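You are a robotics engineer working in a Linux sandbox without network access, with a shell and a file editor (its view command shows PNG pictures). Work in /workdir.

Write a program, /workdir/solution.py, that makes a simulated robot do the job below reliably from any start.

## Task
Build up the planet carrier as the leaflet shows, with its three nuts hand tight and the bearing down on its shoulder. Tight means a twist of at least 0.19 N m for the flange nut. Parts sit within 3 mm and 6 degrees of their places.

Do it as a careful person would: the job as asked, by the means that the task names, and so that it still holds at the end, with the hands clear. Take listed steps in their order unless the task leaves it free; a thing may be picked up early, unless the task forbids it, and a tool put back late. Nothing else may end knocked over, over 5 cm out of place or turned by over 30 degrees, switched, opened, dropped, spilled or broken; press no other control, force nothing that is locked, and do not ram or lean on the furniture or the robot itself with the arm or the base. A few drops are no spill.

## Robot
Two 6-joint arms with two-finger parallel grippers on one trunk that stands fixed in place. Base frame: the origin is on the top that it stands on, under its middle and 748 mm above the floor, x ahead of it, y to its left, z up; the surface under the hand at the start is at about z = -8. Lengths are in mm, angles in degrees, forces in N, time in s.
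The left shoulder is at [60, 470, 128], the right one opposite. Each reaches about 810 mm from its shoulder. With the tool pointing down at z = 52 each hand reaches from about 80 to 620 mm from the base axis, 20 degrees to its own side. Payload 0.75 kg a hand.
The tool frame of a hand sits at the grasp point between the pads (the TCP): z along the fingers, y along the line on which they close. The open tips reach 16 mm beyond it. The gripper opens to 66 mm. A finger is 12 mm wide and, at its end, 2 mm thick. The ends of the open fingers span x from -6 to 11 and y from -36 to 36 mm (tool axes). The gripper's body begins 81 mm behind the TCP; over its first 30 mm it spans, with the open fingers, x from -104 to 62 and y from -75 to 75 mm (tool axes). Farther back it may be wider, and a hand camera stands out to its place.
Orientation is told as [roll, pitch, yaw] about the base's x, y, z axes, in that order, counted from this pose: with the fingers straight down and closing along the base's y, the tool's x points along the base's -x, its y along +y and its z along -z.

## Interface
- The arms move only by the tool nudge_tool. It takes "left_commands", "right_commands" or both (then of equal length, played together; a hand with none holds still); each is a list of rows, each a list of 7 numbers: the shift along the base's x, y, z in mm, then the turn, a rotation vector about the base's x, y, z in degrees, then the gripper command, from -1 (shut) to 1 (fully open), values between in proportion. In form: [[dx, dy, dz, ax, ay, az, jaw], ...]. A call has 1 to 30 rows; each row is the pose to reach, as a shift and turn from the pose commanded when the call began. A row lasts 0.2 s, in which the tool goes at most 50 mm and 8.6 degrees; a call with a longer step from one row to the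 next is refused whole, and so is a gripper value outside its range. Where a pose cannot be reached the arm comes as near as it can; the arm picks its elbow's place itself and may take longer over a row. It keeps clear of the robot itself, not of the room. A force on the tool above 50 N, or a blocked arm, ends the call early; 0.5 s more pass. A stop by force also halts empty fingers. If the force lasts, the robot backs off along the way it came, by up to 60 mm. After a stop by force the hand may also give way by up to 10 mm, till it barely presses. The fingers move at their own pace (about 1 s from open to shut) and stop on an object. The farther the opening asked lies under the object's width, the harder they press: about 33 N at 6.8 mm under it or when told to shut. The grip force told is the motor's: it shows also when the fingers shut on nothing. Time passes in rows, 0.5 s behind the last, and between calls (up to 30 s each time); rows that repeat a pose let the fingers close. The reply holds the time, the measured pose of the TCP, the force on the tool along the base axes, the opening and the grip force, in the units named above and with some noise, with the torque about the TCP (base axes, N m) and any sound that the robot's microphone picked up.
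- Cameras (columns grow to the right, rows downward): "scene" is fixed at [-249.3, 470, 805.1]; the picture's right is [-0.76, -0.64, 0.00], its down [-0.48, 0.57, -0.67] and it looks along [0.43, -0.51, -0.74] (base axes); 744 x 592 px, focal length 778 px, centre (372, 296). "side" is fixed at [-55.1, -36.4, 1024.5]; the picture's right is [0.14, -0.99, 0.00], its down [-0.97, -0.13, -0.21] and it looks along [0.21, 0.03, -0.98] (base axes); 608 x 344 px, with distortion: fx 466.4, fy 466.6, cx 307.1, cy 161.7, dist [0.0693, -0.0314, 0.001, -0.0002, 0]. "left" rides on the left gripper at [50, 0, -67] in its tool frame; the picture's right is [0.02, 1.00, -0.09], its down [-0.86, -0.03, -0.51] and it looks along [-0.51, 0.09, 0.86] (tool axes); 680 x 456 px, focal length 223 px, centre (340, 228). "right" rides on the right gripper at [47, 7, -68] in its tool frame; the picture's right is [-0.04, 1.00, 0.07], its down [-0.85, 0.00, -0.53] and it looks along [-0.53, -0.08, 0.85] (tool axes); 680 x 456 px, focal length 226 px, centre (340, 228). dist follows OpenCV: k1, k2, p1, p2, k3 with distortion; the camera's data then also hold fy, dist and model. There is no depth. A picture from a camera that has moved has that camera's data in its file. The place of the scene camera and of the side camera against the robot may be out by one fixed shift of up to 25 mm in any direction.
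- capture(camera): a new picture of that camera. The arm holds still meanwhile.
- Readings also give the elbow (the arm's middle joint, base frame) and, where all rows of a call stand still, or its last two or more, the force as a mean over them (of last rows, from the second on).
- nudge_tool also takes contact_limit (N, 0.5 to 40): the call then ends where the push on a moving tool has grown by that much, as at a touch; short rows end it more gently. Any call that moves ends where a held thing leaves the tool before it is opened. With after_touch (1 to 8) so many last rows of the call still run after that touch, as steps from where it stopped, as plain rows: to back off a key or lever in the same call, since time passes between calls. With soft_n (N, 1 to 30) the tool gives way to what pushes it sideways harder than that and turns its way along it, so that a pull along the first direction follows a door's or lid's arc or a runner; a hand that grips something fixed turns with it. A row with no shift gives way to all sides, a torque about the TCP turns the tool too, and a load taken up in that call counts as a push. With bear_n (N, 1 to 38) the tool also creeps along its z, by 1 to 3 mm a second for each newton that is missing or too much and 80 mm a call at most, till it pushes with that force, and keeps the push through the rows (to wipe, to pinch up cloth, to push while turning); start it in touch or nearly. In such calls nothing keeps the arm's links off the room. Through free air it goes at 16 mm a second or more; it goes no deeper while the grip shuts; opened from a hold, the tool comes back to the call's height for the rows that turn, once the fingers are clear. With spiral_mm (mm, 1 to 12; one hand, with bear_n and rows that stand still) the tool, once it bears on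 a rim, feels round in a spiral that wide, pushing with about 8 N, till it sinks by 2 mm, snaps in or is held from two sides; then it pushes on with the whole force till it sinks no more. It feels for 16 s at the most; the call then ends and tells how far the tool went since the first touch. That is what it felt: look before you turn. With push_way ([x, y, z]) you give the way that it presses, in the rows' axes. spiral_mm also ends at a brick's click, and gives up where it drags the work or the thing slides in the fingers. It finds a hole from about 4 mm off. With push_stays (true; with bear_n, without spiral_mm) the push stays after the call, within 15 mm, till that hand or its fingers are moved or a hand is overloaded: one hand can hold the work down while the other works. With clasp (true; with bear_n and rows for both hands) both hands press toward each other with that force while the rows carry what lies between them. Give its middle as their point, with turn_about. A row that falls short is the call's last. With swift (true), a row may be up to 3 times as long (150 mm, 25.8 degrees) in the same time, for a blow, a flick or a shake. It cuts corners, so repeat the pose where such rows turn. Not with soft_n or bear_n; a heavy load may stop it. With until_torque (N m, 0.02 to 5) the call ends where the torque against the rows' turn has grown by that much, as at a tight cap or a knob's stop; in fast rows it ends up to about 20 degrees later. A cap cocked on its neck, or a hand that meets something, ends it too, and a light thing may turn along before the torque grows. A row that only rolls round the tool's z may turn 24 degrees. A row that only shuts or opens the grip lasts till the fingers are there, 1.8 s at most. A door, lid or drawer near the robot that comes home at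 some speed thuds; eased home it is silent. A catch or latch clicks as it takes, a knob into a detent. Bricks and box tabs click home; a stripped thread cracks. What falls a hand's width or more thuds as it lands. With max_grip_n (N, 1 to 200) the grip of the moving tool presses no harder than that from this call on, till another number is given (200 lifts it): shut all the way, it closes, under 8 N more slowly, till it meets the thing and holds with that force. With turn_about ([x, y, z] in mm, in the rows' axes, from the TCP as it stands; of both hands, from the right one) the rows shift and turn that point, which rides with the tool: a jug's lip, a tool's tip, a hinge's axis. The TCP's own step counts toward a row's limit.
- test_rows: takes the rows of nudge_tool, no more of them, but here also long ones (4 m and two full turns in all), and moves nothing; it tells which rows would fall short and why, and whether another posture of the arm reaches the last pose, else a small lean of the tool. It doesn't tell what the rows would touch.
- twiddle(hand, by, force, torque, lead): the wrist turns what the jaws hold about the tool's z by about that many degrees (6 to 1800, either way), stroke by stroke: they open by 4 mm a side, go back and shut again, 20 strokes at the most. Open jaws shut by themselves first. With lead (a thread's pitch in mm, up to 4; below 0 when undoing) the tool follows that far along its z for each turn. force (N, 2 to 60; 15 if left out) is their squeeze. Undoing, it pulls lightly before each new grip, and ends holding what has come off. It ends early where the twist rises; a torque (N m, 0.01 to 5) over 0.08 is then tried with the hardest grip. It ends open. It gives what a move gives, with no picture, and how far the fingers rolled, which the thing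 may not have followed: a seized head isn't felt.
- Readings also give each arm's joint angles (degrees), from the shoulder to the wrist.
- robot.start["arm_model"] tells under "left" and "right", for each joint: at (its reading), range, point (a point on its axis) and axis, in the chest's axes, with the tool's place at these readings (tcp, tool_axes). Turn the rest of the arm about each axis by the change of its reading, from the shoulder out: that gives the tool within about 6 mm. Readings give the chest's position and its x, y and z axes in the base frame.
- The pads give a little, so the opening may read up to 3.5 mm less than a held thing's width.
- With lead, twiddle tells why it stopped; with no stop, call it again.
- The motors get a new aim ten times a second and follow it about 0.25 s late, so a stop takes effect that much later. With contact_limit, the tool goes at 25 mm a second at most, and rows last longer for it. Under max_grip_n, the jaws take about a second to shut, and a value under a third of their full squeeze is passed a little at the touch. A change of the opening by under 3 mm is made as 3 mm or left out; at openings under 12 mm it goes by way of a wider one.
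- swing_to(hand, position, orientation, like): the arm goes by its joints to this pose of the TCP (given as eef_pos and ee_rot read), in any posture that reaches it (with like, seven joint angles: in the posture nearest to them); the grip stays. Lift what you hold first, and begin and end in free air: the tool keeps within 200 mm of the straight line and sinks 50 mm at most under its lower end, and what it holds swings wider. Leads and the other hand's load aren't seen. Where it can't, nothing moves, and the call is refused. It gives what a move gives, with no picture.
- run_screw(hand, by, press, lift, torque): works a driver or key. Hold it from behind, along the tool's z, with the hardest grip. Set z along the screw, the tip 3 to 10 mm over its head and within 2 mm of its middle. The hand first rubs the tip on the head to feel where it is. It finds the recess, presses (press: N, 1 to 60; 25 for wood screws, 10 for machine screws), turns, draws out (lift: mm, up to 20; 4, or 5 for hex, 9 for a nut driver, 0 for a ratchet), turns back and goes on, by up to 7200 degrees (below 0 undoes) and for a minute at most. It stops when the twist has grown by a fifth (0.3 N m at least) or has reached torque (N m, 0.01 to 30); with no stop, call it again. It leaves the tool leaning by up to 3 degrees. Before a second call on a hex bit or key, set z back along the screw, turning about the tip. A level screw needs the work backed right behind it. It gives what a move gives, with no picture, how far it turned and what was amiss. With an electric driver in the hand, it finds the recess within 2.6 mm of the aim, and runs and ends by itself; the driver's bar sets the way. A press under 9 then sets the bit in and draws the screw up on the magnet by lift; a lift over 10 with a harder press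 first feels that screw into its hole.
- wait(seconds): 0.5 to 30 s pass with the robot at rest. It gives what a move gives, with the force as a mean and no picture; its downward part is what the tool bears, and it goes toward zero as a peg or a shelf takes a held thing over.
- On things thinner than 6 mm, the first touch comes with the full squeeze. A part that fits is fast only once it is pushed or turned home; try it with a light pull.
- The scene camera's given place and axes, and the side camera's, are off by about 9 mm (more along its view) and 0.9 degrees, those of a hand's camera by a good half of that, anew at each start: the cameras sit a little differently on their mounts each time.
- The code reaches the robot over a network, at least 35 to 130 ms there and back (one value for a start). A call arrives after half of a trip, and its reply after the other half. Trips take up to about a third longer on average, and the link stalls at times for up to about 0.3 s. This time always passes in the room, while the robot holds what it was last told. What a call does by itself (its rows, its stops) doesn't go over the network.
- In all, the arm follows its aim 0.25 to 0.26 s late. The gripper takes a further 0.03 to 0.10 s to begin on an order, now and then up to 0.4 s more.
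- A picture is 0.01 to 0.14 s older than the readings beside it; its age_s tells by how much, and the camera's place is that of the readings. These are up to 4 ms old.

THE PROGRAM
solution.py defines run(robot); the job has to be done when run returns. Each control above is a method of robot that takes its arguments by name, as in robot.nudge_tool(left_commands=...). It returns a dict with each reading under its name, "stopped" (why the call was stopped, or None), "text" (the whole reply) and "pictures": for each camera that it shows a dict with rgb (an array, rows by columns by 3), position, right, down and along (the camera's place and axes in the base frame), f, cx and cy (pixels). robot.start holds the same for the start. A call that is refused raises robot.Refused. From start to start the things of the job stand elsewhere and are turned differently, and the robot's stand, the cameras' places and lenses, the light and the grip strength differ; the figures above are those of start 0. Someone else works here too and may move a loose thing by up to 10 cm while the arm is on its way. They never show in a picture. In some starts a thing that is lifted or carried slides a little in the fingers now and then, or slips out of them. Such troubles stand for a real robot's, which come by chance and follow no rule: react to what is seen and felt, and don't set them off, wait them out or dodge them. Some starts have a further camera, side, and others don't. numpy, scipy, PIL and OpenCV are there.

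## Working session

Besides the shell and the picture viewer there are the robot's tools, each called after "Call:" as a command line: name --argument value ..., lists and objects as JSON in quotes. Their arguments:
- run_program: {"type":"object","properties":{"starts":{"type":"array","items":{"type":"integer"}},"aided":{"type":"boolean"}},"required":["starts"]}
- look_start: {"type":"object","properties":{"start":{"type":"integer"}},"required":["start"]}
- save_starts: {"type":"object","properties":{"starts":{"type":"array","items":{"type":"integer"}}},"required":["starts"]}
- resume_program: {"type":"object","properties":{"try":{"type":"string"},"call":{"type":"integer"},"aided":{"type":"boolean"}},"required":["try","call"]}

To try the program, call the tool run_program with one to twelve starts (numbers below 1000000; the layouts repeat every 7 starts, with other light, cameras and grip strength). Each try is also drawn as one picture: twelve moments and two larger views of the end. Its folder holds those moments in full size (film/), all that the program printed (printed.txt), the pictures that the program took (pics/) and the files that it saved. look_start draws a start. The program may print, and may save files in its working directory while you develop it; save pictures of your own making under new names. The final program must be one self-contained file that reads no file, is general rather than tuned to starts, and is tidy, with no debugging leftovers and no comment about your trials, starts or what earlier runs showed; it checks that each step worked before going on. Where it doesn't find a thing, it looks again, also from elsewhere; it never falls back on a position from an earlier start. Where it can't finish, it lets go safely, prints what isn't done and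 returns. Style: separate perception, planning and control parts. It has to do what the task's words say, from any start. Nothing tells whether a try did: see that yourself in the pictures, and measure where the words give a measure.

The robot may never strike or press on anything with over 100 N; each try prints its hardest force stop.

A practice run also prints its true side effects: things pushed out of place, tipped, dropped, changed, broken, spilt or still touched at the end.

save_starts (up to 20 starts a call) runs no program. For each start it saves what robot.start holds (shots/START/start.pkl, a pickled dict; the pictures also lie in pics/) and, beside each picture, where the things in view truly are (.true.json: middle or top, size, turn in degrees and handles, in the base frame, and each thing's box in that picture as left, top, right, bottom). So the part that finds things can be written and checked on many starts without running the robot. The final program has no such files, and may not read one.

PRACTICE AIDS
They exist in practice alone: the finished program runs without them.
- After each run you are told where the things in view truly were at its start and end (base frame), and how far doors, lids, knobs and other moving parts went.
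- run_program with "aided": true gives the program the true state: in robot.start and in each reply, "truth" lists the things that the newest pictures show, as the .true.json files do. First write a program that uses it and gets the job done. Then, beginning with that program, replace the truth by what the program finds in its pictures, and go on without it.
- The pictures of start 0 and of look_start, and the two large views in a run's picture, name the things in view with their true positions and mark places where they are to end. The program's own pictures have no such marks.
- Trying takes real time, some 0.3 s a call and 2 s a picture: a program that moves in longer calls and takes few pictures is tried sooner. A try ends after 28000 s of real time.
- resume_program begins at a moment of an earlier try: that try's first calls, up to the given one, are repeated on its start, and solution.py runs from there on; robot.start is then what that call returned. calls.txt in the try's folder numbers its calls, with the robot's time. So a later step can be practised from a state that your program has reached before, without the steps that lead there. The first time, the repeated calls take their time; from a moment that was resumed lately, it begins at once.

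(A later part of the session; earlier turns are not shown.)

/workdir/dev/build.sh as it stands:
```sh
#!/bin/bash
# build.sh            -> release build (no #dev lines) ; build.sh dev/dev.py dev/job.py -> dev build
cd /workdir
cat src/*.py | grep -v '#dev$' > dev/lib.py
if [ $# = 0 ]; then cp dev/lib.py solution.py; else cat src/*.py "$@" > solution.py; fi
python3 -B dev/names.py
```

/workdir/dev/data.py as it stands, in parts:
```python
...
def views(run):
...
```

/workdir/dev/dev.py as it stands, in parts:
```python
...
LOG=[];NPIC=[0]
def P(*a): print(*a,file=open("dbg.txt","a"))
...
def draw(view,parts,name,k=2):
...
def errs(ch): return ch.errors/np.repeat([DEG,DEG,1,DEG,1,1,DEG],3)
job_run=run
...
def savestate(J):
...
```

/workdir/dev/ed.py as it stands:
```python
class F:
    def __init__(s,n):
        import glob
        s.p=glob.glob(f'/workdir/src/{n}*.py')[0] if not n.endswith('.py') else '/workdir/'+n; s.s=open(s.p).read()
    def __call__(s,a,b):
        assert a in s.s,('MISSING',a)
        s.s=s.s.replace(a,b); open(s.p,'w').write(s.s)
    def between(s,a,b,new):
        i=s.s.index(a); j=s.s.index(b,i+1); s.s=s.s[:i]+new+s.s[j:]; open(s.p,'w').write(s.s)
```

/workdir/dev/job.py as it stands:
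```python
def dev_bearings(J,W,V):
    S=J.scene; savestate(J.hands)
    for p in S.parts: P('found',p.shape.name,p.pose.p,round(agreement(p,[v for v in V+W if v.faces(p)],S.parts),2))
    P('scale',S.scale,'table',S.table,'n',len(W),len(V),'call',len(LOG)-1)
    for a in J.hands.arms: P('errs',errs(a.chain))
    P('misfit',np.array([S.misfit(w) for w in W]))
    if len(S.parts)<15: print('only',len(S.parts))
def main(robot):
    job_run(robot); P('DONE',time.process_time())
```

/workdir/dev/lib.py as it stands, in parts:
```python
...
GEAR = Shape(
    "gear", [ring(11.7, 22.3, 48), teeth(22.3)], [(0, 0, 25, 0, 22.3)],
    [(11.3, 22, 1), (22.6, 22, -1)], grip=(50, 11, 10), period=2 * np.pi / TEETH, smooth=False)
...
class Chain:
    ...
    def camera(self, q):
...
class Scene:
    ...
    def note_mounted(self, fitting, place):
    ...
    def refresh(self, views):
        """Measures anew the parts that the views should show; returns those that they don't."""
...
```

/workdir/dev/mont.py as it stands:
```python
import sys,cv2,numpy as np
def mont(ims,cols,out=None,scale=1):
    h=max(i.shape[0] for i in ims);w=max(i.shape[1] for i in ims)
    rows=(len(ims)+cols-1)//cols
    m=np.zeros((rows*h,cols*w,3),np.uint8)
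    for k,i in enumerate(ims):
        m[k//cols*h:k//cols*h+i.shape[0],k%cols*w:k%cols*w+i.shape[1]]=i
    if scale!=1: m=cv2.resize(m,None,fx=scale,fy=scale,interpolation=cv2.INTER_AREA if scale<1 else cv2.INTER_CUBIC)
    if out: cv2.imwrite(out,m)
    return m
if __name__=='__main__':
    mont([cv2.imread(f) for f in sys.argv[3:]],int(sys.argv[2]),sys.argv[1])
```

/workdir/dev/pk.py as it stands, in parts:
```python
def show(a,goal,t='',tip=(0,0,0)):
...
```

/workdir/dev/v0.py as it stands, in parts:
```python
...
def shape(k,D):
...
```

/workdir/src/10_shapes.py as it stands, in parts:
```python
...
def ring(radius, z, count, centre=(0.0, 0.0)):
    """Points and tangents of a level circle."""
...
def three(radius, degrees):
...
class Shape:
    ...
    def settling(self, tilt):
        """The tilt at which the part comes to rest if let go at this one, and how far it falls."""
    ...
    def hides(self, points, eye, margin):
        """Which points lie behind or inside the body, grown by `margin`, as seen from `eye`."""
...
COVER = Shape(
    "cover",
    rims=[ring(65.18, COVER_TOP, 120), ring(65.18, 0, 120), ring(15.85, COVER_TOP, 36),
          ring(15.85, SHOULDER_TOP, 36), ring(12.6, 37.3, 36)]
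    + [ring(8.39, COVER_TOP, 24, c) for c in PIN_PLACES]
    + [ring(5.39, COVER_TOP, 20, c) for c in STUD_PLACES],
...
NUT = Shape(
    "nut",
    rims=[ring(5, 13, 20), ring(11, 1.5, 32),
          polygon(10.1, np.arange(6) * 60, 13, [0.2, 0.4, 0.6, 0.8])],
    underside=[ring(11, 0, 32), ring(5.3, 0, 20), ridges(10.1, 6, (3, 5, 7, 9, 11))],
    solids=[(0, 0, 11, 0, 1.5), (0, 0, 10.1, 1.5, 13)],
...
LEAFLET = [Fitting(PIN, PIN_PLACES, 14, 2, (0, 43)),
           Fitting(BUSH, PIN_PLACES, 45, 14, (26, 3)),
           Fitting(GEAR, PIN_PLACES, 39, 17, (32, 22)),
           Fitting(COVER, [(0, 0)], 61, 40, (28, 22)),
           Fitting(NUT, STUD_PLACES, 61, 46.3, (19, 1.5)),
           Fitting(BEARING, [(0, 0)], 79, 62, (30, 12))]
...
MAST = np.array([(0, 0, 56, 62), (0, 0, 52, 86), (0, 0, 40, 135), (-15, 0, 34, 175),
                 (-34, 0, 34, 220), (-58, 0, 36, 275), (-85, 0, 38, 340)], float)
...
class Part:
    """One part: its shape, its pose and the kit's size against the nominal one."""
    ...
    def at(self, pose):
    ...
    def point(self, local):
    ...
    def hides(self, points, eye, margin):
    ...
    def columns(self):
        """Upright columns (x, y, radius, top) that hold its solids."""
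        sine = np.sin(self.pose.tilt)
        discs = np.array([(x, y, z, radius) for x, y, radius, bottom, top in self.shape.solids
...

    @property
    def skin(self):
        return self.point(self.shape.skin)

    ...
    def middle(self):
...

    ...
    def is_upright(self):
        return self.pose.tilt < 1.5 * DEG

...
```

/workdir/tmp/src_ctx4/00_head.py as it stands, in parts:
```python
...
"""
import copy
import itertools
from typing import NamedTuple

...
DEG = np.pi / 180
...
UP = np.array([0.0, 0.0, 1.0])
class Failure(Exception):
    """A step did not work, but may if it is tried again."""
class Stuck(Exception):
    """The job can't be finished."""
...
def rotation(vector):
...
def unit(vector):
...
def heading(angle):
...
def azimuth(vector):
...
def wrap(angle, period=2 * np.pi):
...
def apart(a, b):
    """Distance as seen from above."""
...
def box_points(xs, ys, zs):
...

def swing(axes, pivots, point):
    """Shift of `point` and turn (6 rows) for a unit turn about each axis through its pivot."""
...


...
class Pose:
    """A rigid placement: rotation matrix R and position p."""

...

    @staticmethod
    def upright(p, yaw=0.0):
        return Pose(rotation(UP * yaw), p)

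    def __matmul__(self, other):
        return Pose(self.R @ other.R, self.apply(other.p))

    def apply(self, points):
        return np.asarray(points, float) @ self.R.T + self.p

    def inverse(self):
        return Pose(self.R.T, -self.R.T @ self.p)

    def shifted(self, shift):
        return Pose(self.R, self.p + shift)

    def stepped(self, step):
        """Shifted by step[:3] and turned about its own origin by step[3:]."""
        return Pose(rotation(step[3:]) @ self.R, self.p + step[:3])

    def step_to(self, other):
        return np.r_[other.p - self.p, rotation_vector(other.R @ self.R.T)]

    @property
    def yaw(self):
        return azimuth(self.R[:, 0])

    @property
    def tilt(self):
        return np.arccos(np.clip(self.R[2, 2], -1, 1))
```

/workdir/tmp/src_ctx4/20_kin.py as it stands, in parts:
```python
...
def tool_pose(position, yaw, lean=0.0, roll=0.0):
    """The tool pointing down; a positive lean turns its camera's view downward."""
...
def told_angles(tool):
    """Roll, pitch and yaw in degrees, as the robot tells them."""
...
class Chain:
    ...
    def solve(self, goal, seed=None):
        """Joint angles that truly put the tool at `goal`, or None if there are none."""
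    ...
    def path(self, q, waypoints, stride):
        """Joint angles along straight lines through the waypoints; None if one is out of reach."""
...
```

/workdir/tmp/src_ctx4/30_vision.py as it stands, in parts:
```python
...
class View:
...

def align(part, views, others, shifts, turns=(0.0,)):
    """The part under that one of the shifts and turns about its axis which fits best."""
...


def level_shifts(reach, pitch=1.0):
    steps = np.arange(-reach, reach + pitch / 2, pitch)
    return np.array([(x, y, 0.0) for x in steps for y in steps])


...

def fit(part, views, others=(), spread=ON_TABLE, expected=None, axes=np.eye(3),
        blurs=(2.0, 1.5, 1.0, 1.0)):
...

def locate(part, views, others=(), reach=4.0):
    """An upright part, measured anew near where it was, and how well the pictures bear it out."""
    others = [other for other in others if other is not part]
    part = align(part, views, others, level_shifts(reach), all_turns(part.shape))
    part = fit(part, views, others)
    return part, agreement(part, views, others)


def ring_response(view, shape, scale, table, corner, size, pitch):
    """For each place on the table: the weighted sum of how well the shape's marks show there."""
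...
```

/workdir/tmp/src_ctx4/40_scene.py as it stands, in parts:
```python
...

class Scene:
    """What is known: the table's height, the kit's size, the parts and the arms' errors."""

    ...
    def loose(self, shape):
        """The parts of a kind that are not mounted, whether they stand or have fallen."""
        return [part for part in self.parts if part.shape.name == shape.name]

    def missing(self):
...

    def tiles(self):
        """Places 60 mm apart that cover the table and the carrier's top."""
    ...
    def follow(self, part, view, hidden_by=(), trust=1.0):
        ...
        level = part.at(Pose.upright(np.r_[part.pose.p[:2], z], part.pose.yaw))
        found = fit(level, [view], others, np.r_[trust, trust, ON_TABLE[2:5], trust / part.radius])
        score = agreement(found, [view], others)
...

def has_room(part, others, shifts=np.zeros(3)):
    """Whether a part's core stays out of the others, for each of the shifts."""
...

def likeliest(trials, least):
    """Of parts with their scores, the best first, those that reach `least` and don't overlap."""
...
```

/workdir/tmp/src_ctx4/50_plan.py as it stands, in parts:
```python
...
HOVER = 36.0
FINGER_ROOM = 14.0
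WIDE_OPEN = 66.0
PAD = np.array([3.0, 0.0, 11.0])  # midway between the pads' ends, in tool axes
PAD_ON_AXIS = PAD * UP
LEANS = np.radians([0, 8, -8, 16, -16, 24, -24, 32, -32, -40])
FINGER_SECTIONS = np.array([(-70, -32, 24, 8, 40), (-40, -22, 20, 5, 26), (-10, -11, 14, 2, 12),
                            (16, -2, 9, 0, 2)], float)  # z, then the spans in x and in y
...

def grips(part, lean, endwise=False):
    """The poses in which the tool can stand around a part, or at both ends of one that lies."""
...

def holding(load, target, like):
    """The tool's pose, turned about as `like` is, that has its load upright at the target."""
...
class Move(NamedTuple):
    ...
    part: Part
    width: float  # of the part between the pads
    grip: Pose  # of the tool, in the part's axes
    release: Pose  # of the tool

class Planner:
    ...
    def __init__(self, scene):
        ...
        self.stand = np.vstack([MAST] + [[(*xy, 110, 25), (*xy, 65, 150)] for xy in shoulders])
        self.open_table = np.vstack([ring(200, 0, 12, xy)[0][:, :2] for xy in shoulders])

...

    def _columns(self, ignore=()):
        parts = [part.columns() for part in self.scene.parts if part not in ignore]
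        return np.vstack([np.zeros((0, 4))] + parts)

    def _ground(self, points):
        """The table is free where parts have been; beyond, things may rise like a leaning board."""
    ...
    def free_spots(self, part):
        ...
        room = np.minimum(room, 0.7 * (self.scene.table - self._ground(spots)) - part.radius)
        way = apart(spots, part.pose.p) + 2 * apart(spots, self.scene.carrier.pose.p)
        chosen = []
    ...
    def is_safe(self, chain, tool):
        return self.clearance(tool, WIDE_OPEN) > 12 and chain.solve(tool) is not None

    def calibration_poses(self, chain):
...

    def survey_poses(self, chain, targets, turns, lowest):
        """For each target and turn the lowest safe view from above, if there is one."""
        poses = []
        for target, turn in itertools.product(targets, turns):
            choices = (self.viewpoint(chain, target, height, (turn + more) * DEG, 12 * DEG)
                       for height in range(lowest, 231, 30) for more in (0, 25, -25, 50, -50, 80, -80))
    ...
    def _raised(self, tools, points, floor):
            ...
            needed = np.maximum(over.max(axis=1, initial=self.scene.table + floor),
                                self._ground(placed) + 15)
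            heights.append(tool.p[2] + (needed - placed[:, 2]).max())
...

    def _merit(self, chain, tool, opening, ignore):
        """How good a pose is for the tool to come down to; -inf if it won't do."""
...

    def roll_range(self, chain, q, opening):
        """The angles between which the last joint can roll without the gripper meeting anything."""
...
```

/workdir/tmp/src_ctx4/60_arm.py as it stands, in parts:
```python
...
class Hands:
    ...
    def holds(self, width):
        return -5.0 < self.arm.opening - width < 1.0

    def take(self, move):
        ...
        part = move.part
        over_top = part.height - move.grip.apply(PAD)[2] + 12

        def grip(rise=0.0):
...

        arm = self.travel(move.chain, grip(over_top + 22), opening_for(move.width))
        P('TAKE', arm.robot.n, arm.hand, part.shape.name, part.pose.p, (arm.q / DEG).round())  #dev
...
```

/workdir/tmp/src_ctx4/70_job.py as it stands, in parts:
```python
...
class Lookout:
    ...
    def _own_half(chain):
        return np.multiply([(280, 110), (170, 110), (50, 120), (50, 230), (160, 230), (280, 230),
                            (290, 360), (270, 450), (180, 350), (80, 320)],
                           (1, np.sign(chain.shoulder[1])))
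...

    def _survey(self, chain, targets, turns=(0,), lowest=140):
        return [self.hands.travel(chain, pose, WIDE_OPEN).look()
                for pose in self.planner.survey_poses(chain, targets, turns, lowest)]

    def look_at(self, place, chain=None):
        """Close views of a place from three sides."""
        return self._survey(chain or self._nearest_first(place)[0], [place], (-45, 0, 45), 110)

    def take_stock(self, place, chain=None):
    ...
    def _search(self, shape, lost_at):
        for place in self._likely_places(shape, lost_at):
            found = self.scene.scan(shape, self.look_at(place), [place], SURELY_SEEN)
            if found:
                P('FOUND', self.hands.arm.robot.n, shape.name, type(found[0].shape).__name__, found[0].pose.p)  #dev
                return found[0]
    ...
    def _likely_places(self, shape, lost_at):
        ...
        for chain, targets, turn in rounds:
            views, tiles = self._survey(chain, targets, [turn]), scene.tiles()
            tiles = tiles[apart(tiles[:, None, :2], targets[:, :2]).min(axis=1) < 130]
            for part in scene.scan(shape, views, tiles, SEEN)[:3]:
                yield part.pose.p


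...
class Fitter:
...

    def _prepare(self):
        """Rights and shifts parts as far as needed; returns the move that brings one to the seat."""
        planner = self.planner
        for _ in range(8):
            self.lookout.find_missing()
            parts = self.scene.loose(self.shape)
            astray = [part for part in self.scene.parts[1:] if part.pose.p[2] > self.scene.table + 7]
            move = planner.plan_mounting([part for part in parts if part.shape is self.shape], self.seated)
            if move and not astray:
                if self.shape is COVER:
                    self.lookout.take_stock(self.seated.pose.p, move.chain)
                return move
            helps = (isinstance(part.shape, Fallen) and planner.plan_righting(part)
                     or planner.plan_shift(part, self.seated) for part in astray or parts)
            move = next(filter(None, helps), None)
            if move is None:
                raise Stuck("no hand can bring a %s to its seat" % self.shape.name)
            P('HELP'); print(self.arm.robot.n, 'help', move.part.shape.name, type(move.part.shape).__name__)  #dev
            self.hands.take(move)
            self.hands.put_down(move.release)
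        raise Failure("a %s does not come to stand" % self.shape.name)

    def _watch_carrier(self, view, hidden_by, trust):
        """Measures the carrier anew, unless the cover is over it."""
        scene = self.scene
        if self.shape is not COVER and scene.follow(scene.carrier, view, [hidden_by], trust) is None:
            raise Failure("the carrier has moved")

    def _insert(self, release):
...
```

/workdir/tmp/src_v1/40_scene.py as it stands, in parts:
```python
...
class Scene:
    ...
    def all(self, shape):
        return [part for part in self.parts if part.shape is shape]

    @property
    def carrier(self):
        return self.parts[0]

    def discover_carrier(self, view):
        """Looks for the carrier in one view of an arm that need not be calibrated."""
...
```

```bash
cd /workdir && cat > tmp/e2.py <<'E'
import sys; sys.path.insert(0,'dev')
from ed import F
f=F('10')
f.between('        sine = np.sin(self.pose.tilt)','    @property\n    def skin','''        x, y, radius, bottom, top = self.shape.solids.T
        columns = np.vstack([np.insert(self.point(np.c_[x, y, z]), 2, radius * self.scale, axis=1)
                             for z in np.linspace(top, bottom, 1 if self.is_upright else 4)])
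        columns[:, 3] += columns[:, 2] * np.sin(self.pose.tilt)
        return columns

''')
f('self.pose.tilt < 1.5 * DEG','self.pose.tilt < 3 * DEG')

f=F('30')
f.between('def align(','def level_shifts','''def echoes(part, views, others, shifts):
    """Like `agreement`, but coarser and quick, for each of the shifts."""
    scores, count = np.zeros(len(shifts)), 4
    for view in views:
        points, normals = view.edges_of(part, others)
        if len(points) >= 8:
            field = view.glimpse(points, shifts).reshape(len(shifts), -1)
            scores += field @ np.float32(doubled(normals)).ravel()
            count += len(points)
    return scores / count


def align(part, views, others, shifts, turns=(0.0,)):
    """The part under that one of the shifts and turns about its axis which fits best."""
    poses = [part.pose @ Pose.upright((0, 0, 0), turn) for turn in turns]
    scores = np.array([echoes(part.at(pose), views, others, shifts) for pose in poses])
    i, j = best_index(scores - 1e-4 * np.linalg.norm(shifts, axis=1))
    return part.at(poses[i].shifted(shifts[j]))


''')
f('''    return np.array([(x, y, 0.0) for x in steps for y in steps])
''','''    return box_points(steps, steps, [0])
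''')
f('''def fit(part, views,''','''def all_tilts(shape):
    """Turns that tip a shape every way that it may lie, and whether it needs a prop for that."""
    step = np.clip(4.5 / np.hypot(shape.radius, shape.height / 2) / DEG, 5, 15)
    propped = [tilt for tilt in np.arange(0, max(shape.rests.values()), step)
               if min(abs(tilt - rest) for rest in shape.rests) > step / 2]
    for tilt in list(shape.rests) + propped:
        count = 1 + int(360 * np.sin(tilt * DEG) / step)
        for way in np.arange(count) * 2 * np.pi / count:
            yield rotation(heading(way) * tilt * DEG), tilt in propped


def fit(part, views,''')
f.between('def locate(','def ring_response','''def locate(part, views, others=(), reach=4.0):
    """A part, measured anew near where it was, and how well the pictures bear it out."""
    others = [other for other in others if other is not part]
    turns = all_turns(part.shape) if part.is_upright else (0.0,)
    part = fit(align(part, views, others, level_shifts(reach), turns), views, others)
    return part, agreement(part, views, others)


''')
f=F('00')
f('''def swing(axes''','''def best_index(values):
    return np.unravel_index(values.argmax(), values.shape)


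def swing(axes''')

f=F('40')
f('''class Scene:
''','''class Relief:
    """The height of what stands around a place, with its outlines drawn a little in and out."""

    REACH, PITCH = 110.0, 2.0

    def __init__(self, parts, place):
        self.corner = place[:2] - self.REACH
        cells = place + level_shifts(self.REACH, self.PITCH)
        self.side = int(np.sqrt(len(cells)))
        self.heights = np.full((2, len(cells)), place[2], np.float32)
        for part, (heights, margin) in itertools.product(parts, zip(self.heights, (-2.0, 4.0))):
            solid = apart(cells, part.pose.p) >= part.shape.bore * part.is_upright - margin
            for *centre, radius, top in part.columns():
                inside = (apart(cells[:, :2], centre) < radius + margin) & solid
                heights[inside] = np.maximum(heights[inside], top)

    def landings(self, part, shifts, needs_prop):
        """The level shifts at which the part can lie, each with the rise that sets it on top."""
        skin = part.skin
        cells = np.add.outer(np.int32(shifts[:, :2] / self.PITCH) @ (self.side, 1),
                             np.int32((skin[:, :2] - self.corner) / self.PITCH + 0.5) @ (self.side, 1))
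        low, high = ((heights[cells] - np.float32(skin[:, 2])).max(axis=1) for heights in self.heights)
        return (shifts + np.outer(low, UP))[(high > low + 0.3) | (not needs_prop)]


class Scene:
''')
f('''        """The parts of a kind that are not mounted, whether they stand or have fallen."""
        return [part for part in self.parts if part.shape.name == shape.name]
''','''        return [part for part in self.parts if part.shape is shape]

    def astray(self):
        """The loose parts that have fallen over or lie on something."""
        return [part for part in self.parts[1:]
                if not part.is_upright or part.pose.p[2] > self.table + 7]
''')
f.between('    def tiles(self):','        found = fit(level,','''    def tiles(self, targets, reach):
        """Places on the table, 60 mm apart, that cover what lies within reach of the targets."""
        tiles = box_points(np.arange(-100, 520, 60), np.arange(-600, 601, 60), [self.table])
        return tiles[apart(tiles[:, None, :2], np.array(targets)[:, :2]).min(axis=1) < reach]

    def scan(self, shape, views, tiles, least):
        """Parts of a kind around the tiles, however they lie, that are not yet in the scene."""
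        others = self.parts[1:] if shape is self.carrier.shape else self.parts
        trials = []
        for tile in tiles:
            probe = Part(shape, Pose.upright(tile, self.carrier.pose.yaw), self.scale)
            near = [view for view in views if view.faces(probe)]
            near.sort(key=lambda view: apart(view.project(tile), view.centre * (1, 0.6)))
            for guess in self._guesses(probe, near[:3], others) if len(near) > 1 else ():
                trials.append(self._refine(guess, near[:5], others))
        P('scan', shape.name, [(p.middle.round().tolist(), round(p.pose.tilt / DEG), round(azimuth(p.pose.R[:, 2]) / DEG), round(float(s), 2)) for p, s in sorted(trials, key=lambda t: -t[1])[:4]])  #dev
        return likeliest(trials, least)

    @staticmethod
    def _guesses(probe, views, others):
        """Rough poses, within 30 mm of the probe's place, in which its shape seems to show."""
        relief, shifts, spun = Relief(others, probe.pose.p), level_shifts(30, 2.0), probe.shape.spun()
        guesses = []
        for turn, needs_prop in all_tilts(spun):
            pose = Pose(turn @ probe.pose.R, probe.middle - turn[:, 2] * probe.height / 2)
            part = Part(spun, pose, probe.scale)
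            landings = relief.landings(part, shifts, needs_prop)
            if len(landings):
                part = align(part, views, (), landings)
                guesses.append((echoes(part, views, others, np.zeros((1, 3)))[0], part.pose))
        guesses.sort(key=lambda guess: -guess[0])
        return [probe.at(pose) for echo, pose in guesses[:10] if echo > 0.08]

    def _refine(self, part, views, others):
        """A roughly known part fitted freely, or upright if that fits as well, and its score."""
        nudges = box_points(*[(-1.2, 0, 1.2)] * 3)
        part = align(part, views, others, nudges, all_turns(part.shape))
        part = fit(part, views, others, np.repeat([3.0, 8 * DEG], 3), blurs=(2.5, 2, 1.5, 1, 1))
        score = agreement(part, views, others)
        if part.pose.tilt < 12 * DEG:
            upright, upright_score = locate(self._levelled(part), views, others, 2.0)
            if upright_score > score - 0.07:
                return upright, max(score, upright_score) + 0.02
        return part, score

    def _levelled(self, part):
        x, y, z = part.point(UP * part.shape.height) - UP * part.height
        return part.at(Pose.upright((x, y, self.table if z < self.table + 7 else z), part.pose.yaw))

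    def follow(self, part, view, hidden_by=(), trust=1.0):
        """Measures a part anew; returns how far it has moved, or None if it is not to be seen."""
        others = [other for other in self.parts if other is not part] + list(hidden_by)
        level = self._levelled(part) if part.is_upright else part
''')
f.between('def has_room(','def likeliest','''def has_room(part, others):
    columns = np.vstack([other.columns() for other in others] + [MAST[:1]])
    return (apart(columns[:, :2], part.middle[:2]) - columns[:, 2]).min() > 0.75 * part.radius - 2


''')

f=F('50')
f('''LEANS = np.radians([0, 8, -8, 16, -16, 24, -24, 32, -32, -40])
''','''LEANS = np.radians(np.arange(-56, 57, 8))
''')
f.between('def grips(','def holding','''def grips(part, lean):
    """The poses in which the tool can stand around an upright part."""
    pad = PAD_ON_AXIS if part.shape is NUT and not lean else PAD
    return [pinching(part.point(part.shape.pinch), part.pose.yaw + turn, lean, pad)
            for turn in np.arange(0, 359 * DEG, NUT.period if part.shape is NUT else GRIP_TURN)]


def odd_grips(part, lean):
    """The poses in which the tool can pinch a part, however that lies, each with the width."""
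    if part.is_upright:
        yield from ((tool, part.width) for tool in grips(part, lean))
        return
    axis, length, floor = part.pose.R[:, 2], part.shape.height, part.skin[:, 2].min()
    pinches = [(rotation(axis * turn) @ heading(azimuth(axis) + np.pi / 2), *pinch)
               for turn in np.arange(0, 359 * DEG, GRIP_TURN) for pinch in part.shape.pinches]
    for line, width, height in pinches + [(way * axis, length, length / 2) for way in (1, -1)]:
        if abs(line[2]) > np.sin(26 * DEG):
            continue
        tool = tool_pose((0, 0, 0), azimuth(line) - np.pi / 2, roll=np.arcsin(line[2]))
        tool = tool.stepped(np.r_[0, 0, 0, line * lean])
        tool = tool.shifted(part.point(UP * height) - 1.5 * UP - tool.apply(PAD))
        points = tool.apply(gripper_points(width * part.scale + 2))
        rise = max(floor - points[:, 2].min(), 0.0)
        if rise < 3.5 and not part.hides(points + UP * rise, tool.apply(-1e4 * UP), 0.0).any():
            yield tool.shifted(UP * rise), width * part.scale


def setting_down(load, place, yaw, lean):
    """The tool's pose in which its load just touches the table at a place."""
    tool = tool_pose((0, 0, 0), yaw, lean)
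    placed = load.at(tool @ load.pose)
    return tool.shifted(place - np.r_[placed.middle[:2], placed.skin[:, 2].min()])


''')
f('''FINGER_ROOM = 14.0
''','''FINGER_ROOM = 14.0
GRIP_TURN = 10 * DEG
''')
f('''    width: float  # of the part between the pads
''','''    width: float  # of the part between the pads
    opening: float  # of the fingers as they come down
''')
f('''    def _columns(self, ignore=()):
        parts = [part.columns() for part in self.scene.parts if part not in ignore]
        return np.vstack([np.zeros((0, 4))] + parts)
''','''    def _columns(self, ignore=(), above=-np.inf):
        parts = [part.columns() for part in self.scene.parts if part not in ignore]
        columns = np.vstack([np.zeros((0, 4))] + parts)
        return columns[columns[:, 3] > above]
''')
f.between('    def _ground(self','        way = apart(spots, part','''    def _inside(self, points):
        """How far points keep from the unseen room.

        The table is free where parts have been; beyond, things may rise like a steep board.
        """
        free = [part.pose.p + (part.radius + 30) * AROUND for part in self.scene.parts]
        free = np.vstack([self.open_table] + [points[:, :2] for points in free])
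        hull = self.open_table = cv2.convexHull(np.float32(free))[:, 0]
        outward = unit(np.roll(hull, -1, axis=0) - hull) @ [[0, -1], [1, 0]]
        beyond = (points[:, :2] @ outward.T - (hull @ outward.T).max(axis=0)).max(axis=1)
        return (points[:, 2] - self.scene.table) / STEEPNESS - beyond

    def clearance(self, tool, opening, columns=None):
        """The gripper's least distance from the parts, the robot's stand and the unseen room."""
        points = tool.apply(gripper_points(opening))
        columns = np.vstack([self.stand, self._columns() if columns is None else columns])
        columns = columns[(columns[:, 3] > points[:, 2].min()) & (apart(columns[:, :3], tool.p) < 330)]
        beside = np.hypot(points[:, :1] - columns[:, 0], points[:, 1:2] - columns[:, 1]) - columns[:, 2]
        return min(np.maximum(beside, points[:, 2:] - columns[:, 3]).min(initial=np.inf),
                   self._inside(points).min(), tool.apply(BODY_POINTS)[:, 2].min() - self.scene.table - 4)

    def free_spots(self, part):
        """Roomy places on the table, those first that lie on a short way to the carrier."""
        spots = box_points(np.arange(50, 260, 15), np.arange(-330, 331, 15), [self.scene.table])
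        columns = np.vstack([self._columns([part]), self.stand + (0, 0, 30, 0)])
        room = (apart(spots[:, None, :2], columns[:, :2]) - columns[:, 2]).min(axis=1)
        room = np.minimum(room, self._inside(spots)) - part.radius
''')
f('''GRIP_TURN = 10 * DEG
''','''GRIP_TURN = 10 * DEG
STEEPNESS = 2.4
AROUND = ring(1.0, 0.0, 12)[0]
''')
f('''np.vstack([ring(200, 0, 12, xy)[0][:, :2] for xy in shoulders])''','''np.vstack([xy + 200 * AROUND[:, :2] for xy in shoulders])
        self.chance = np.random.default_rng(0)''')
f('''        return self.clearance(tool, WIDE_OPEN) > 12 and chain.solve(tool) is not None
''','''        q = chain.solve(tool) if self.clearance(tool, WIDE_OPEN) > 12 else None
        return q is not None and q[2] > 28 * DEG
''')
f('''                                self._ground(placed) + 15)''','''                                placed[:, 2] + STEEPNESS * (6 - self._inside(placed)))''')
f.between('    def _merit(self','    def roll_range','''    @staticmethod
    def _ease(chain, tool):
        """How easily the arm comes down to a pose; -inf if it doesn't."""
        q = chain.solve(tool) if apart(tool.p, chain.shoulder) < 750 else None
        above = None if q is None else chain.solve(tool.shifted(UP * 90), q)
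        if (above is None or above[2] < 32 * DEG or q[4] < 20 * DEG or above[4] < 12 * DEG
                or max(abs(q[5]), abs(above[5])) > 160 * DEG):
            return -np.inf
        return -abs(q[5])

    def _rate(self, chain, tools, width, ignore):
        """How good each pose is for the tool to come down to; -inf for those that won't do."""
        columns = self._columns(ignore)
        rooms = [self.clearance(tool, opening_for(width), columns) for tool in tools]
        return np.array([min(room, 9.0) + self._ease(chain, tool) if room > 2 else -np.inf
                         for tool, room in zip(tools, rooms)])

    def plan_reach(self, part):
        """The arm and the pose that suit best to stand upright around a part."""
        tools = grips(part, 0.0)
        merits = np.array([self._rate(chain, tools, part.width, ()) for chain in self.scene.chains])
        if merits.max() == -np.inf:
            raise Failure("no hand can get at the %s" % part.shape.name)
        i, j = best_index(merits)
        return self.scene.chains[i], tools[j]

    def plan_mounting(self, parts, seated):
        """How one of the parts gets from where it stands onto the seat; None if none does."""
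        parts = [part for part in parts if part.shape is seated.shape and part.is_upright]
        for lean in np.radians([0] if seated.shape is NUT else [0, 8, -8]) if parts else ():
            releases, best, best_merit = grips(seated, lean), None, -np.inf
            for chain in self.scene.chains:
                ends = self._rate(chain, releases, seated.width, parts)
                for part in parts if ends.max() > -np.inf else ():
                    tools = grips(part, lean)
                    merits = np.add.outer(self._rate(chain, tools, part.width, [part]), ends)
                    merits -= apart(part.pose.p, seated.pose.p) / 50
                    if part.shape is COVER:
                        turns = np.subtract(*np.indices(merits.shape)) * GRIP_TURN
                        merits[np.abs(wrap(turns, COVER.period)) > DEG] = -np.inf
                    i, j = best_index(merits)
                    if merits[i, j] > best_merit:
                        best_merit = merits[i, j]
                        best = Move(chain, part, part.width, opening_for(part.width),
                                    part.pose.inverse() @ tools[i], releases[j])
            if best:
                return best
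        return None

    # ---- parts that can't be mounted from where they are -------------------------------------------

    def plan_rescue(self, part, seated):
        """How a part gets to stand at a better place, or a step toward that; None if it can't."""
        spots = self.free_spots(part)
        if part.shape is seated.shape:
            spots = [spot for spot in spots if self._mounts_from(part, spot, seated)]
        if part.is_upright:
            spots = [spot for spot in spots if np.linalg.norm(spot - part.pose.p) > 12]
        reaches = functools.lru_cache(None)(lambda chain, tool: self._ease(chain, tool) > -np.inf)
        hopeless = set()
        for _, tool, width, opening, lean, rest in sorted(self._rescues(part), key=lambda o: -o[0]):
            load = part.at(tool.inverse() @ part.pose)
            for chain in self.scene.chains:
                if not reaches(chain, tool):
                    continue
                kind = (chain, lean, rest, setting_down(load, np.zeros(3), 0.0, lean).p[2] // 4)
                release = kind not in hopeless and self._release(chain, part, load, width, lean, spots)
                if release:
                    return Move(chain, part, width, opening, load.pose.inverse(), release)
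                hopeless.add(kind)
        return None

    def _mounts_from(self, part, spot, seated):
        pose, part.pose = part.pose, Pose.upright(spot)
        move = self.plan_mounting([part], seated)
        part.pose = pose
        return move is not None

    def _rescues(self, part):
        """Merit, tool pose, width, opening, lean at letting go and the part's tilt after that.

        Chance has a small share in the merit, so that a grip that has failed isn't tried for ever.
        """
        columns = self._columns([part], above=part.skin[:, 2].min() + 3)
        for lean in LEANS[2:-2]:
            for tool, width in odd_grips(part, lean):
                margin, opening = max((self._margin(part, tool, width, gap, columns), width + 2 * gap)
                                      for gap in (FINGER_ROOM / 2, 4.5, 2.5))
                if margin < 0.5:
                    continue
                merit = 2 * margin - 6 * abs(tool.R[2, 1]) - 2 * abs(lean) + self.chance.normal(0, 0.3)
                axis = tool.R.T @ part.pose.R[:, 2]
                for final in LEANS:
                    tilt = np.arccos(np.clip(-axis @ (-np.sin(final), 0, np.cos(final)), -1, 1))
                    rest, fall = part.shape.settling(tilt / DEG)
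                    yield merit - 2 * abs(final) - (rest + fall) / 9, tool, width, opening, final, rest

    def _margin(self, part, tool, width, gap, columns):
        """By how much the open fingers may stray as they come straight down to a grip."""
        opening = width + 2 * gap
        if part.hides(tool.apply(gripper_points(opening)), tool.p + 1e4 * UP, 1.0).any():
            return 0.0
        return min(self.clearance(tool, opening, columns), 1 + gap / 2)

    def _release(self, chain, part, load, width, lean, spots):
        """The best pose to let go of a load at the first spot that has one, or None."""
        for spot in spots:
            tools = [setting_down(load, spot, yaw * DEG, lean) for yaw in range(0, 360, 20)]
            merits = self._rate(chain, tools, width, [part])
            for i in np.argsort(-merits):
                if merits[i] > -np.inf and self._can_go_on(part, tools[i] @ load.pose):
                    return tools[i]
        return None

    def _can_go_on(self, part, pose):
        """Whether a part that is let go in a pose stands then, or can be taken from its head's side."""
        if part.shape.settling(pose.tilt / DEG)[0] in (0, 180):
            return True
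        pinch = np.r_[part.at(pose).point(part.shape.pinch)[:2], self.scene.table + part.radius]
        tools = [pinching(pinch, azimuth(way * pose.R[:, 2]), way * 40 * DEG) for way in (1, -1)]
        return any(self._rate(chain, tools, part.width, [part]).max() > -np.inf
                   for chain in self.scene.chains)

''')
f('''    def roll_range(self, chain, q, opening):''','''    # ---- screwing ----------------------------------------------------------------------------------

    def roll_range(self, chain, q, opening):''')
f=F('00'); f('import copy\n','import copy\nimport functools\n')

f=F('60')
f('''        return -5.0 < self.arm.opening - width < 1.0
''','''        return 0.6 * width < self.arm.opening < width + 1.0
''')
f('''        over_top = part.height - move.grip.apply(PAD)[2] + 12
''','''        over_top = part.skin[:, 2].max() - (part.pose @ move.grip).apply(PAD)[2] + 12
''')
f('opening_for(move.width))','move.opening)')

f=F('70')
f('''        return self._survey(chain or self._nearest_first(place)[0], [place], (-45, 0, 45), 110)
''','''        chain = chain or self._nearest_first(place)[0]
        around = place[:2] + three(62.0, azimuth(place - chain.shoulder) / DEG + 60)
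        return self._survey(chain, around, lowest=110)
''')
f('''            found = self.scene.scan(shape, self.look_at(place), [place], SURELY_SEEN)
''','''            views = self.look_at(place)
            found = self.scene.scan(shape, views, self.scene.tiles([place], 85), SURELY_SEEN)
''')
f("shape.name, type(found[0].shape).__name__, found[0].pose.p)  #dev","shape.name, found[0].middle, round(found[0].pose.tilt / DEG)); dev_found(self, found[0], views)  #dev")
f('''            views, tiles = self._survey(chain, targets, [turn]), scene.tiles()
            tiles = tiles[apart(tiles[:, None, :2], targets[:, :2]).min(axis=1) < 130]
            for part in scene.scan(shape, views, tiles, SEEN)[:3]:
                yield part.pose.p
''','''            views = self._survey(chain, targets, turn)
            for part in scene.scan(shape, views, scene.tiles(targets, 130), SEEN)[:3]:
                yield part.middle
''')
f('''    def _survey(self, chain, targets, turns=(0,), lowest=140):''','''    def _survey(self, chain, targets, turn=0, lowest=140):''')
f('survey_poses(chain, targets, turns, lowest)]','survey_poses(chain, targets, turn, lowest)]')
f('''[(280, 110), (170, 110), (50, 120), (50, 230), (160, 230), (280, 230),
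                            (290, 360), (270, 450), (180, 350), (80, 320)]''','''[(270, 110), (170, 110), (50, 120), (50, 230), (160, 230), (260, 230),
                            (260, 350), (250, 440), (170, 350), (80, 320)]''')
f.between('    def _prepare(self):','    def _watch_carrier','''    def _prepare(self):
        """Rights and shifts parts as far as needed; returns the move that brings one to the seat."""
        for _ in range(8):
            self.lookout.find_missing()
            move, mounts = self._next_move()
            if mounts:
                if self.shape is COVER:
                    self.lookout.take_stock(self.seated.pose.p, move.chain)
                    move, mounts = self._next_move()
                return move
            P('HELP', move.width, move.opening, told_angles(move.part.pose @ move.grip), told_angles(move.release)); print(self.arm.robot.n, 'help', move.part.shape.name, round(move.part.pose.tilt / DEG))  #dev
            self.hands.take(move)
            self.hands.put_down(move.release)
        raise Failure("a %s does not come to stand" % self.shape.name)

    def _next_move(self):
        """The move to make, with parts that have gone astray first, and whether it mounts one."""
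        for parts in (self.scene.astray(), self.scene.loose(self.shape)):
            move = self.planner.plan_mounting(parts, self.seated)
            if move:
                return move, True
            for part in parts:
                move = self.planner.plan_rescue(part, self.seated)
                if move:
                    return move, False
        raise Stuck("no hand can bring a %s to its seat" % self.shape.name)

''')
f=F('50')
f('''    def survey_poses(self, chain, targets, turns, lowest):
        """For each target and turn the lowest safe view from above, if there is one."""
        poses = []
        for target, turn in itertools.product(targets, turns):
''','''    def survey_poses(self, chain, targets, turn, lowest):
        """For each target the lowest safe view from right above it, if there is one."""
        poses = []
        for target in targets:
''')
E
python3 tmp/e2.py && dev/build.sh dev/dev.py dev/job.py
```

```text
UNDEFINED dev_found _search
```

```bash
cd /workdir && cat > tmp/e3.py <<'E'
import sys; sys.path.insert(0,'dev')
from ed import F
f=F('70')
f.between('    def _prepare(self):','            P(\'HELP\'','''    def _prepare(self):
        """Rights and shifts parts as far as needed; returns the move that brings one to the seat.

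        The cover hides the carrier from the hand that brings it, so that hand measures it first.
        """
        measured = self.shape is not COVER
        for _ in range(9):
            self.lookout.find_missing()
            move, mounts = self._next_move()
            if mounts and measured:
                return move
            if mounts:
                self.lookout.take_stock(self.seated.pose.p, move.chain)
                measured = True
                continue
''')
E
python3 tmp/e3.py
cat > dev/job.py <<'E'
def dev_bearings(J,W,V):
    S=J.scene; savestate(J.hands)
    for p in S.parts: P('found',p.shape.name,p.pose.p,round(agreement(p,[v for v in V+W if v.faces(p)],S.parts),2))
    P('scale',S.scale,'table',S.table,'n',len(W),len(V),'call',len(LOG)-1)
    for a in J.hands.arms: P('errs',errs(a.chain))
    P('misfit',np.array([S.misfit(w) for w in W]))
    if len(S.parts)<15: print('only',len(S.parts))
SCANS=[];MOUNTED=[]
def dev_found(J,part,views):
    for v in views[:1]: draw(v,[part]+J.scene.parts,'found')
    T=[e for e in (J.hands.arm.robot.truth or []) if e['name'].split()[-1]==part.shape.name]
    if T:
        e=min(T,key=lambda e:np.linalg.norm(np.subtract(e['centre'],part.middle)))
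        P('  truth',np.subtract(e['centre'],part.middle).round(1),e.get('tilt'))
_scan=Scene.scan
def scan(s,shape,views,tiles,least):
    t=time.process_time(); r=_scan(s,shape,views,tiles,least)
    SCANS.append((shape.name,[v.n for v in views],tiles,least,[(p.shape.name,p.pose.R,p.pose.p) for p in s.parts],list(MOUNTED),[(p.pose.R,p.pose.p) for p in r]))
    pickle.dump(SCANS,open('scans.pkl','wb')); P('  scan',len(SCANS)-1,'took',round(time.process_time()-t),len(tiles),len(views)); return r
Scene.scan=scan
_nm=Scene.note_mounted
def nm(s,f,place): _nm(s,f,place); MOUNTED.append((LEAFLET.index(f),place)); P('MOUNTED',f.shape.name,len(LOG)-1)
Scene.note_mounted=nm
def main(robot):
    job_run(robot); P('DONE',time.process_time())
E
cat > dev/drop.py <<'E'
# dev only: lets parts go in mid-carry, to exercise the recovery
DROP=dict(on=False,rng=None)
_ins=Fitter._insert
def ins(s,release):
    if DROP['rng'] is None: DROP['rng']=np.random.default_rng(int(abs(s.scene.scale)*1e7)%100000)
    DROP['on']=not getattr(s,'dropped',False) and DROP['rng'].random()<0.55
    s.dropped=True
    try: return _ins(s,release)
    finally: DROP['on']=False
Fitter._insert=ins
_fol=Arm.follow
def fol(s,path):
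    if not DROP['on']: return _fol(s,path)
    DROP['on']=False
    k=int(DROP['rng'].integers(min(5,len(path)-2),len(path)-1)); path=(path+path[-1:]*3)[:k+3]
    if len(path)>28: _fol(s,path[:-20]); k-=len(path)-20; path=path[-20:]
    inner=s.robot.nudge_tool
    class R:
        Refused=s.robot.Refused
        @staticmethod
        def nudge_tool(**o):
            for row in o[s.hand+'_commands'][k:]: row[6]=min(1,2*(s.opening+18)/66-1)
            return inner(**o)
    keep,s.robot=s.robot,R
    try: s._send(path)
    finally: s.robot=keep
    P('DROP',len(LOG)-1,s.chain.tool(path[k]).p)
    raise Failure('dev drop')
Arm.follow=fol
E
dev/build.sh dev/dev.py dev/job.py dev/drop.py; grep -n -E "FAILURE|scan|STOP" runs/018_start1/dbg.txt | cut -c1-200; python3 - <<'E'
import sys; sys.path.insert(0,'/workdir/dev')
from off import *
L,ch,S,mk=load('018_start1'); print(len(L),mk.all[-70:])
print([e for e in L[mk.all[-45]][2].get('truth') if 'gear' in e['name']])
E
```

```text
61:scan [('pin', -1, [126.0, -85.0, -4.0], 0, 0.72), ('pin', 0, [122.0, -72.0, -4.0], -57, 0.2)]
107:scan [('pin', -1, [125.0, -43.0, -4.0], 0, 0.72), ('pin', 0, [154.0, -21.0, -4.0], -16, 0.23)]
222:STOP stopped in row 10 (right hand): the held thing left the tool; the commanded pose is now the measured one
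223:FAILURE 552 the arm stopped in row 10 (right hand): the held thing left the tool; the commanded pose is now the measured one
226:scan [('gear', -1, [263.0, 23.0, -4.0], 2, 0.38), ('gear', 5, [297.0, -15.0, -4.0], 18, 0.25)]
227:scan [('gear', 5, [452.0, 130.0, -4.0], -82, 0.33), ('gear', -1, [261.0, 23.0, -3.0], 15, 0.27), ('gear', 5, [244.0, -211.0, -4.0], 10, 0.24), ('gear', 5, [466.0, 92.0, -4.0], -83, 0.23)]
228:scan [('gear', 5, [461.0, 111.0, -4.0], -90, 0.24), ('gear', -1, [447.0, 109.0, -4.0], 0, 0.08)]
229:scan [('gear', 5, [76.0, 377.0, -3.0], -90, 0.24), ('gear', 5, [-25.0, 373.0, -4.0], -89, 0.23), ('gear', 5, [130.0, 377.0, -4.0], -88, 0.22), ('gear', 5, [51.0, 377.0, -4.0], -93, 0.22)]
230:scan [('gear', 5, [4.0, 90.0, -4.0], 2, 0.5), ('gear', 5, [38.0, -423.0, -4.0], -40, 0.49), ('gear', 5, [-73.0, -369.0, -4.0], -89, 0.43), ('gear', 5, [111.0, -368.0, -4.0], -89, 0.38)]
231:scan [('gear', 5, [-23.0, 62.0, -4.0], -49, 0.17), ('gear', -1, [-8.0, 102.0, -4.0], -4, 0.02)]
232:scan [('gear', 5, [55.0, -446.0, -4.0], -56, 0.09), ('gear', -1, [48.0, -450.0, -4.0], -1, 0.03)]
233:scan [('gear', 5, [-66.0, -400.0, -4.0], -22, 0.04), ('gear', -1, [-67.0, -373.0, -4.0], 0, 0.03)]
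234:scan [('gear', 5, [38.0, -49.0, -4.0], -38, 0.41), ('gear', 5, [308.0, 448.0, -4.0], 25, 0.26), ('gear', 5, [336.0, 391.0, -4.0], 28, 0.24), ('gear', 5, [-22.0, 376.0, -4.0], 80, 0.23)]
235:scan [('gear', 5, [274.0, 7.0, -4.0], -2, 0.38), ('gear', 5, [276.0, 144.0, -4.0], 8, 0.35), ('gear', 5, [40.0, 52.0, -4.0], 42, 0.28), ('gear', 5, [290.0, 150.0, -4.0], -9, 0.28)]
236:scan [('gear', -1, [263.0, 24.0, -4.0], 2, 0.37), ('gear', 5, [298.0, -15.0, -4.0], 16, 0.27)]
237:scan [('gear', 5, [274.0, 152.0, -4.0], 4, 0.15), ('gear', -1, [276.0, 151.0, -4.0], -3, 0.04)]
728 [580, 582, 584, 586, 588, 590, 592, 594, 596, 598, 600, 602, 604, 606, 608, 610, 612, 614, 616, 618, 621, 623, 625, 627, 629, 631, 633, 635, 637, 639, 641, 643, 646, 649, 652, 654, 656, 658, 660, 662, 665, 667, 669, 671, 673, 675, 677, 679, 681, 683, 685, 687, 690, 692, 694, 696, 699, 701, 703, 705, 707, 709, 711, 713, 716, 718, 720, 722, 724, 726]
[{'name': 'planet gear', 'centre': [259.0, 14.0, 15.0], 'size': [47.0, 47.0, 21.0], 'yaw': -1.0, 'tilt': 23, 'foot_top_z': [-7.0, 36.0]}, {'name': 'planet gear', 'centre': [281.0, 183.0, 7.0], 'size': [47.0, 47.0, 21.0], 'yaw': -81.0, 'tilt': 0, 'foot_top_z': [-4.0, 17.0]}, {'name': 'planet gear', 'centre': [178.0, 269.0, 7.0], 'size': [47.0, 47.0, 21.0], 'yaw': -17.0, 'tilt': 0, 'foot_top_z': [-4.0, 17.0]}]
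```

```bash
cd /workdir && cat > tmp/t20.py <<'E'
import sys; sys.path.insert(0,'dev')
from off import *
import lib
L,ch,S,mk=load('018_start1')
for f in LEAFLET[:2]:
    for pl in f.places: S.parts.remove(S.loose(f.shape)[0]); S.note_mounted(f,pl)
print([(p.shape.name,p.pose.p.round()) for p in S.parts])
g=min(S.loose(GEAR),key=lambda p:p.pose.p[1]); S.parts.remove(g)
ids=[i for i in mk.all if i>552]; print(ids)
TR=[]
_l=lib.likeliest
def lk(trials,least): TR[:]=sorted(trials,key=lambda t:-t[1]); return _l(trials,least)
lib.likeliest=lk
def go(ids,tiles):
    V=[mk(i) for i in ids]; t=time.time(); r=S.scan(GEAR,V,tiles,SEEN)
    print(len(tiles),round(time.time()-t,1),[(p.middle.round(1).tolist(),round(p.pose.tilt/DEG),round(azimuth(p.pose.R[:,2])/DEG),round(float(s),2)) for p,s in TR if p in r])
    print('   ',[(round(p.pose.tilt/DEG),round(float(s),2)) for p,s in TR[:10]])
    return V,r
V=[mk(i) for i in ids[:3]]; S.refresh(V)
V,r=go(ids[9:15],S.tiles([(259,14)],160))
ims=[draw(v,r[:1],3,S.parts,(r[0].middle,400)) for v in V]
cv2.imwrite('tmp/a.png',np.vstack([np.hstack(ims[:3]),np.hstack(ims[3:])]))
for a,b in((18,30),(39,51)): go(ids[a:b],S.tiles([mk(i).camera.p for i in ids[a:b]],130))
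E
python3 -B tmp/t20.py
```

```text
[('carrier', array([234., -51.,  -4.])), ('cover', array([ 301., -245.,   -4.])), ('bearing', array([ 224., -454.,   -5.])), ('gear', array([178., 275.,  -4.])), ('gear', array([282., 190.,  -4.])), ('gear', array([275.,  57.,  -4.])), ('nut', array([  39., -258.,   -4.])), ('nut', array([ 57., -92.,  -4.])), ('nut', array([ 125., -233.,   -4.]))]
[559, 561, 563, 567, 569, 571, 574, 576, 578, 580, 582, 584, 586, 588, 590, 592, 594, 596, 598, 600, 602, 604, 606, 608, 610, 612, 614, 616, 618, 621, 623, 625, 627, 629, 631, 633, 635, 637, 639, 641, 643, 646, 649, 652, 654, 656, 658, 660, 662, 665, 667, 669, 671, 673, 675, 677, 679, 681, 683, 685, 687, 690, 692, 694, 696, 699, 701, 703, 705, 707, 709, 711, 713, 716, 718, 720, 722, 724, 726]
22 59.4 [([261.1, 20.9, 14.0], 22, 68, 0.72)]
    [(22, 0.72), (22, 0.72), (23, 0.67), (20, 0.28), (24, 0.24), (72, 0.21), (75, 0.21), (79, 0.21), (81, 0.2), (72, 0.2)]
77 125.7 [([260.9, 20.7, 14.6], 23, 69, 0.58), ([-5.8, 378.7, 21.4], 87, -134, 0.52), ([129.7, 414.5, 18.3], 79, 134, 0.39), ([150.9, 482.6, 18.6], 91, -8, 0.35), ([355.0, 362.9, 13.4], 77, 28, 0.32), ([344.3, 518.9, 15.7], 91, 118, 0.3)]
    [(23, 0.58), (23, 0.58), (23, 0.58), (23, 0.58), (23, 0.57), (23, 0.57), (87, 0.52), (93, 0.52), (79, 0.39), (89, 0.36)]
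72 122.4 [([167.4, -3.1, 22.3], 65, -45, 0.48), ([263.3, 18.1, 14.3], 22, 69, 0.45), ([292.3, -93.9, 22.2], 71, -26, 0.44), ([49.9, -351.5, 14.9], 73, 90, 0.38), ([-39.8, -527.1, 26.4], 104, 91, 0.37), ([-75.2, 154.1, 11.0], 98, 6, 0.34), ([171.1, -66.8, 39.0], 66, 11, 0.34), ([49.0, -447.4, 18.3], 90, 142, 0.33), ([-68.5, 93.9, 11.2], 83, -173, 0.33), ([-68.8, -24.7, 14.5], 109, -8, 0.32), ([298.9, -17.9, 18.2], 81, 18, 0.32), ([-5.7, -351.0, 10.7], 79, 90, 0.3), ([212.8, -462.3, 27.3], 50, 4, 0.3)]
    [(65, 0.48), (22, 0.45), (22, 0.44), (71, 0.44), (58, 0.43), (57, 0.42), (56, 0.4), (89, 0.39), (73, 0.38), (54, 0.37)]
```

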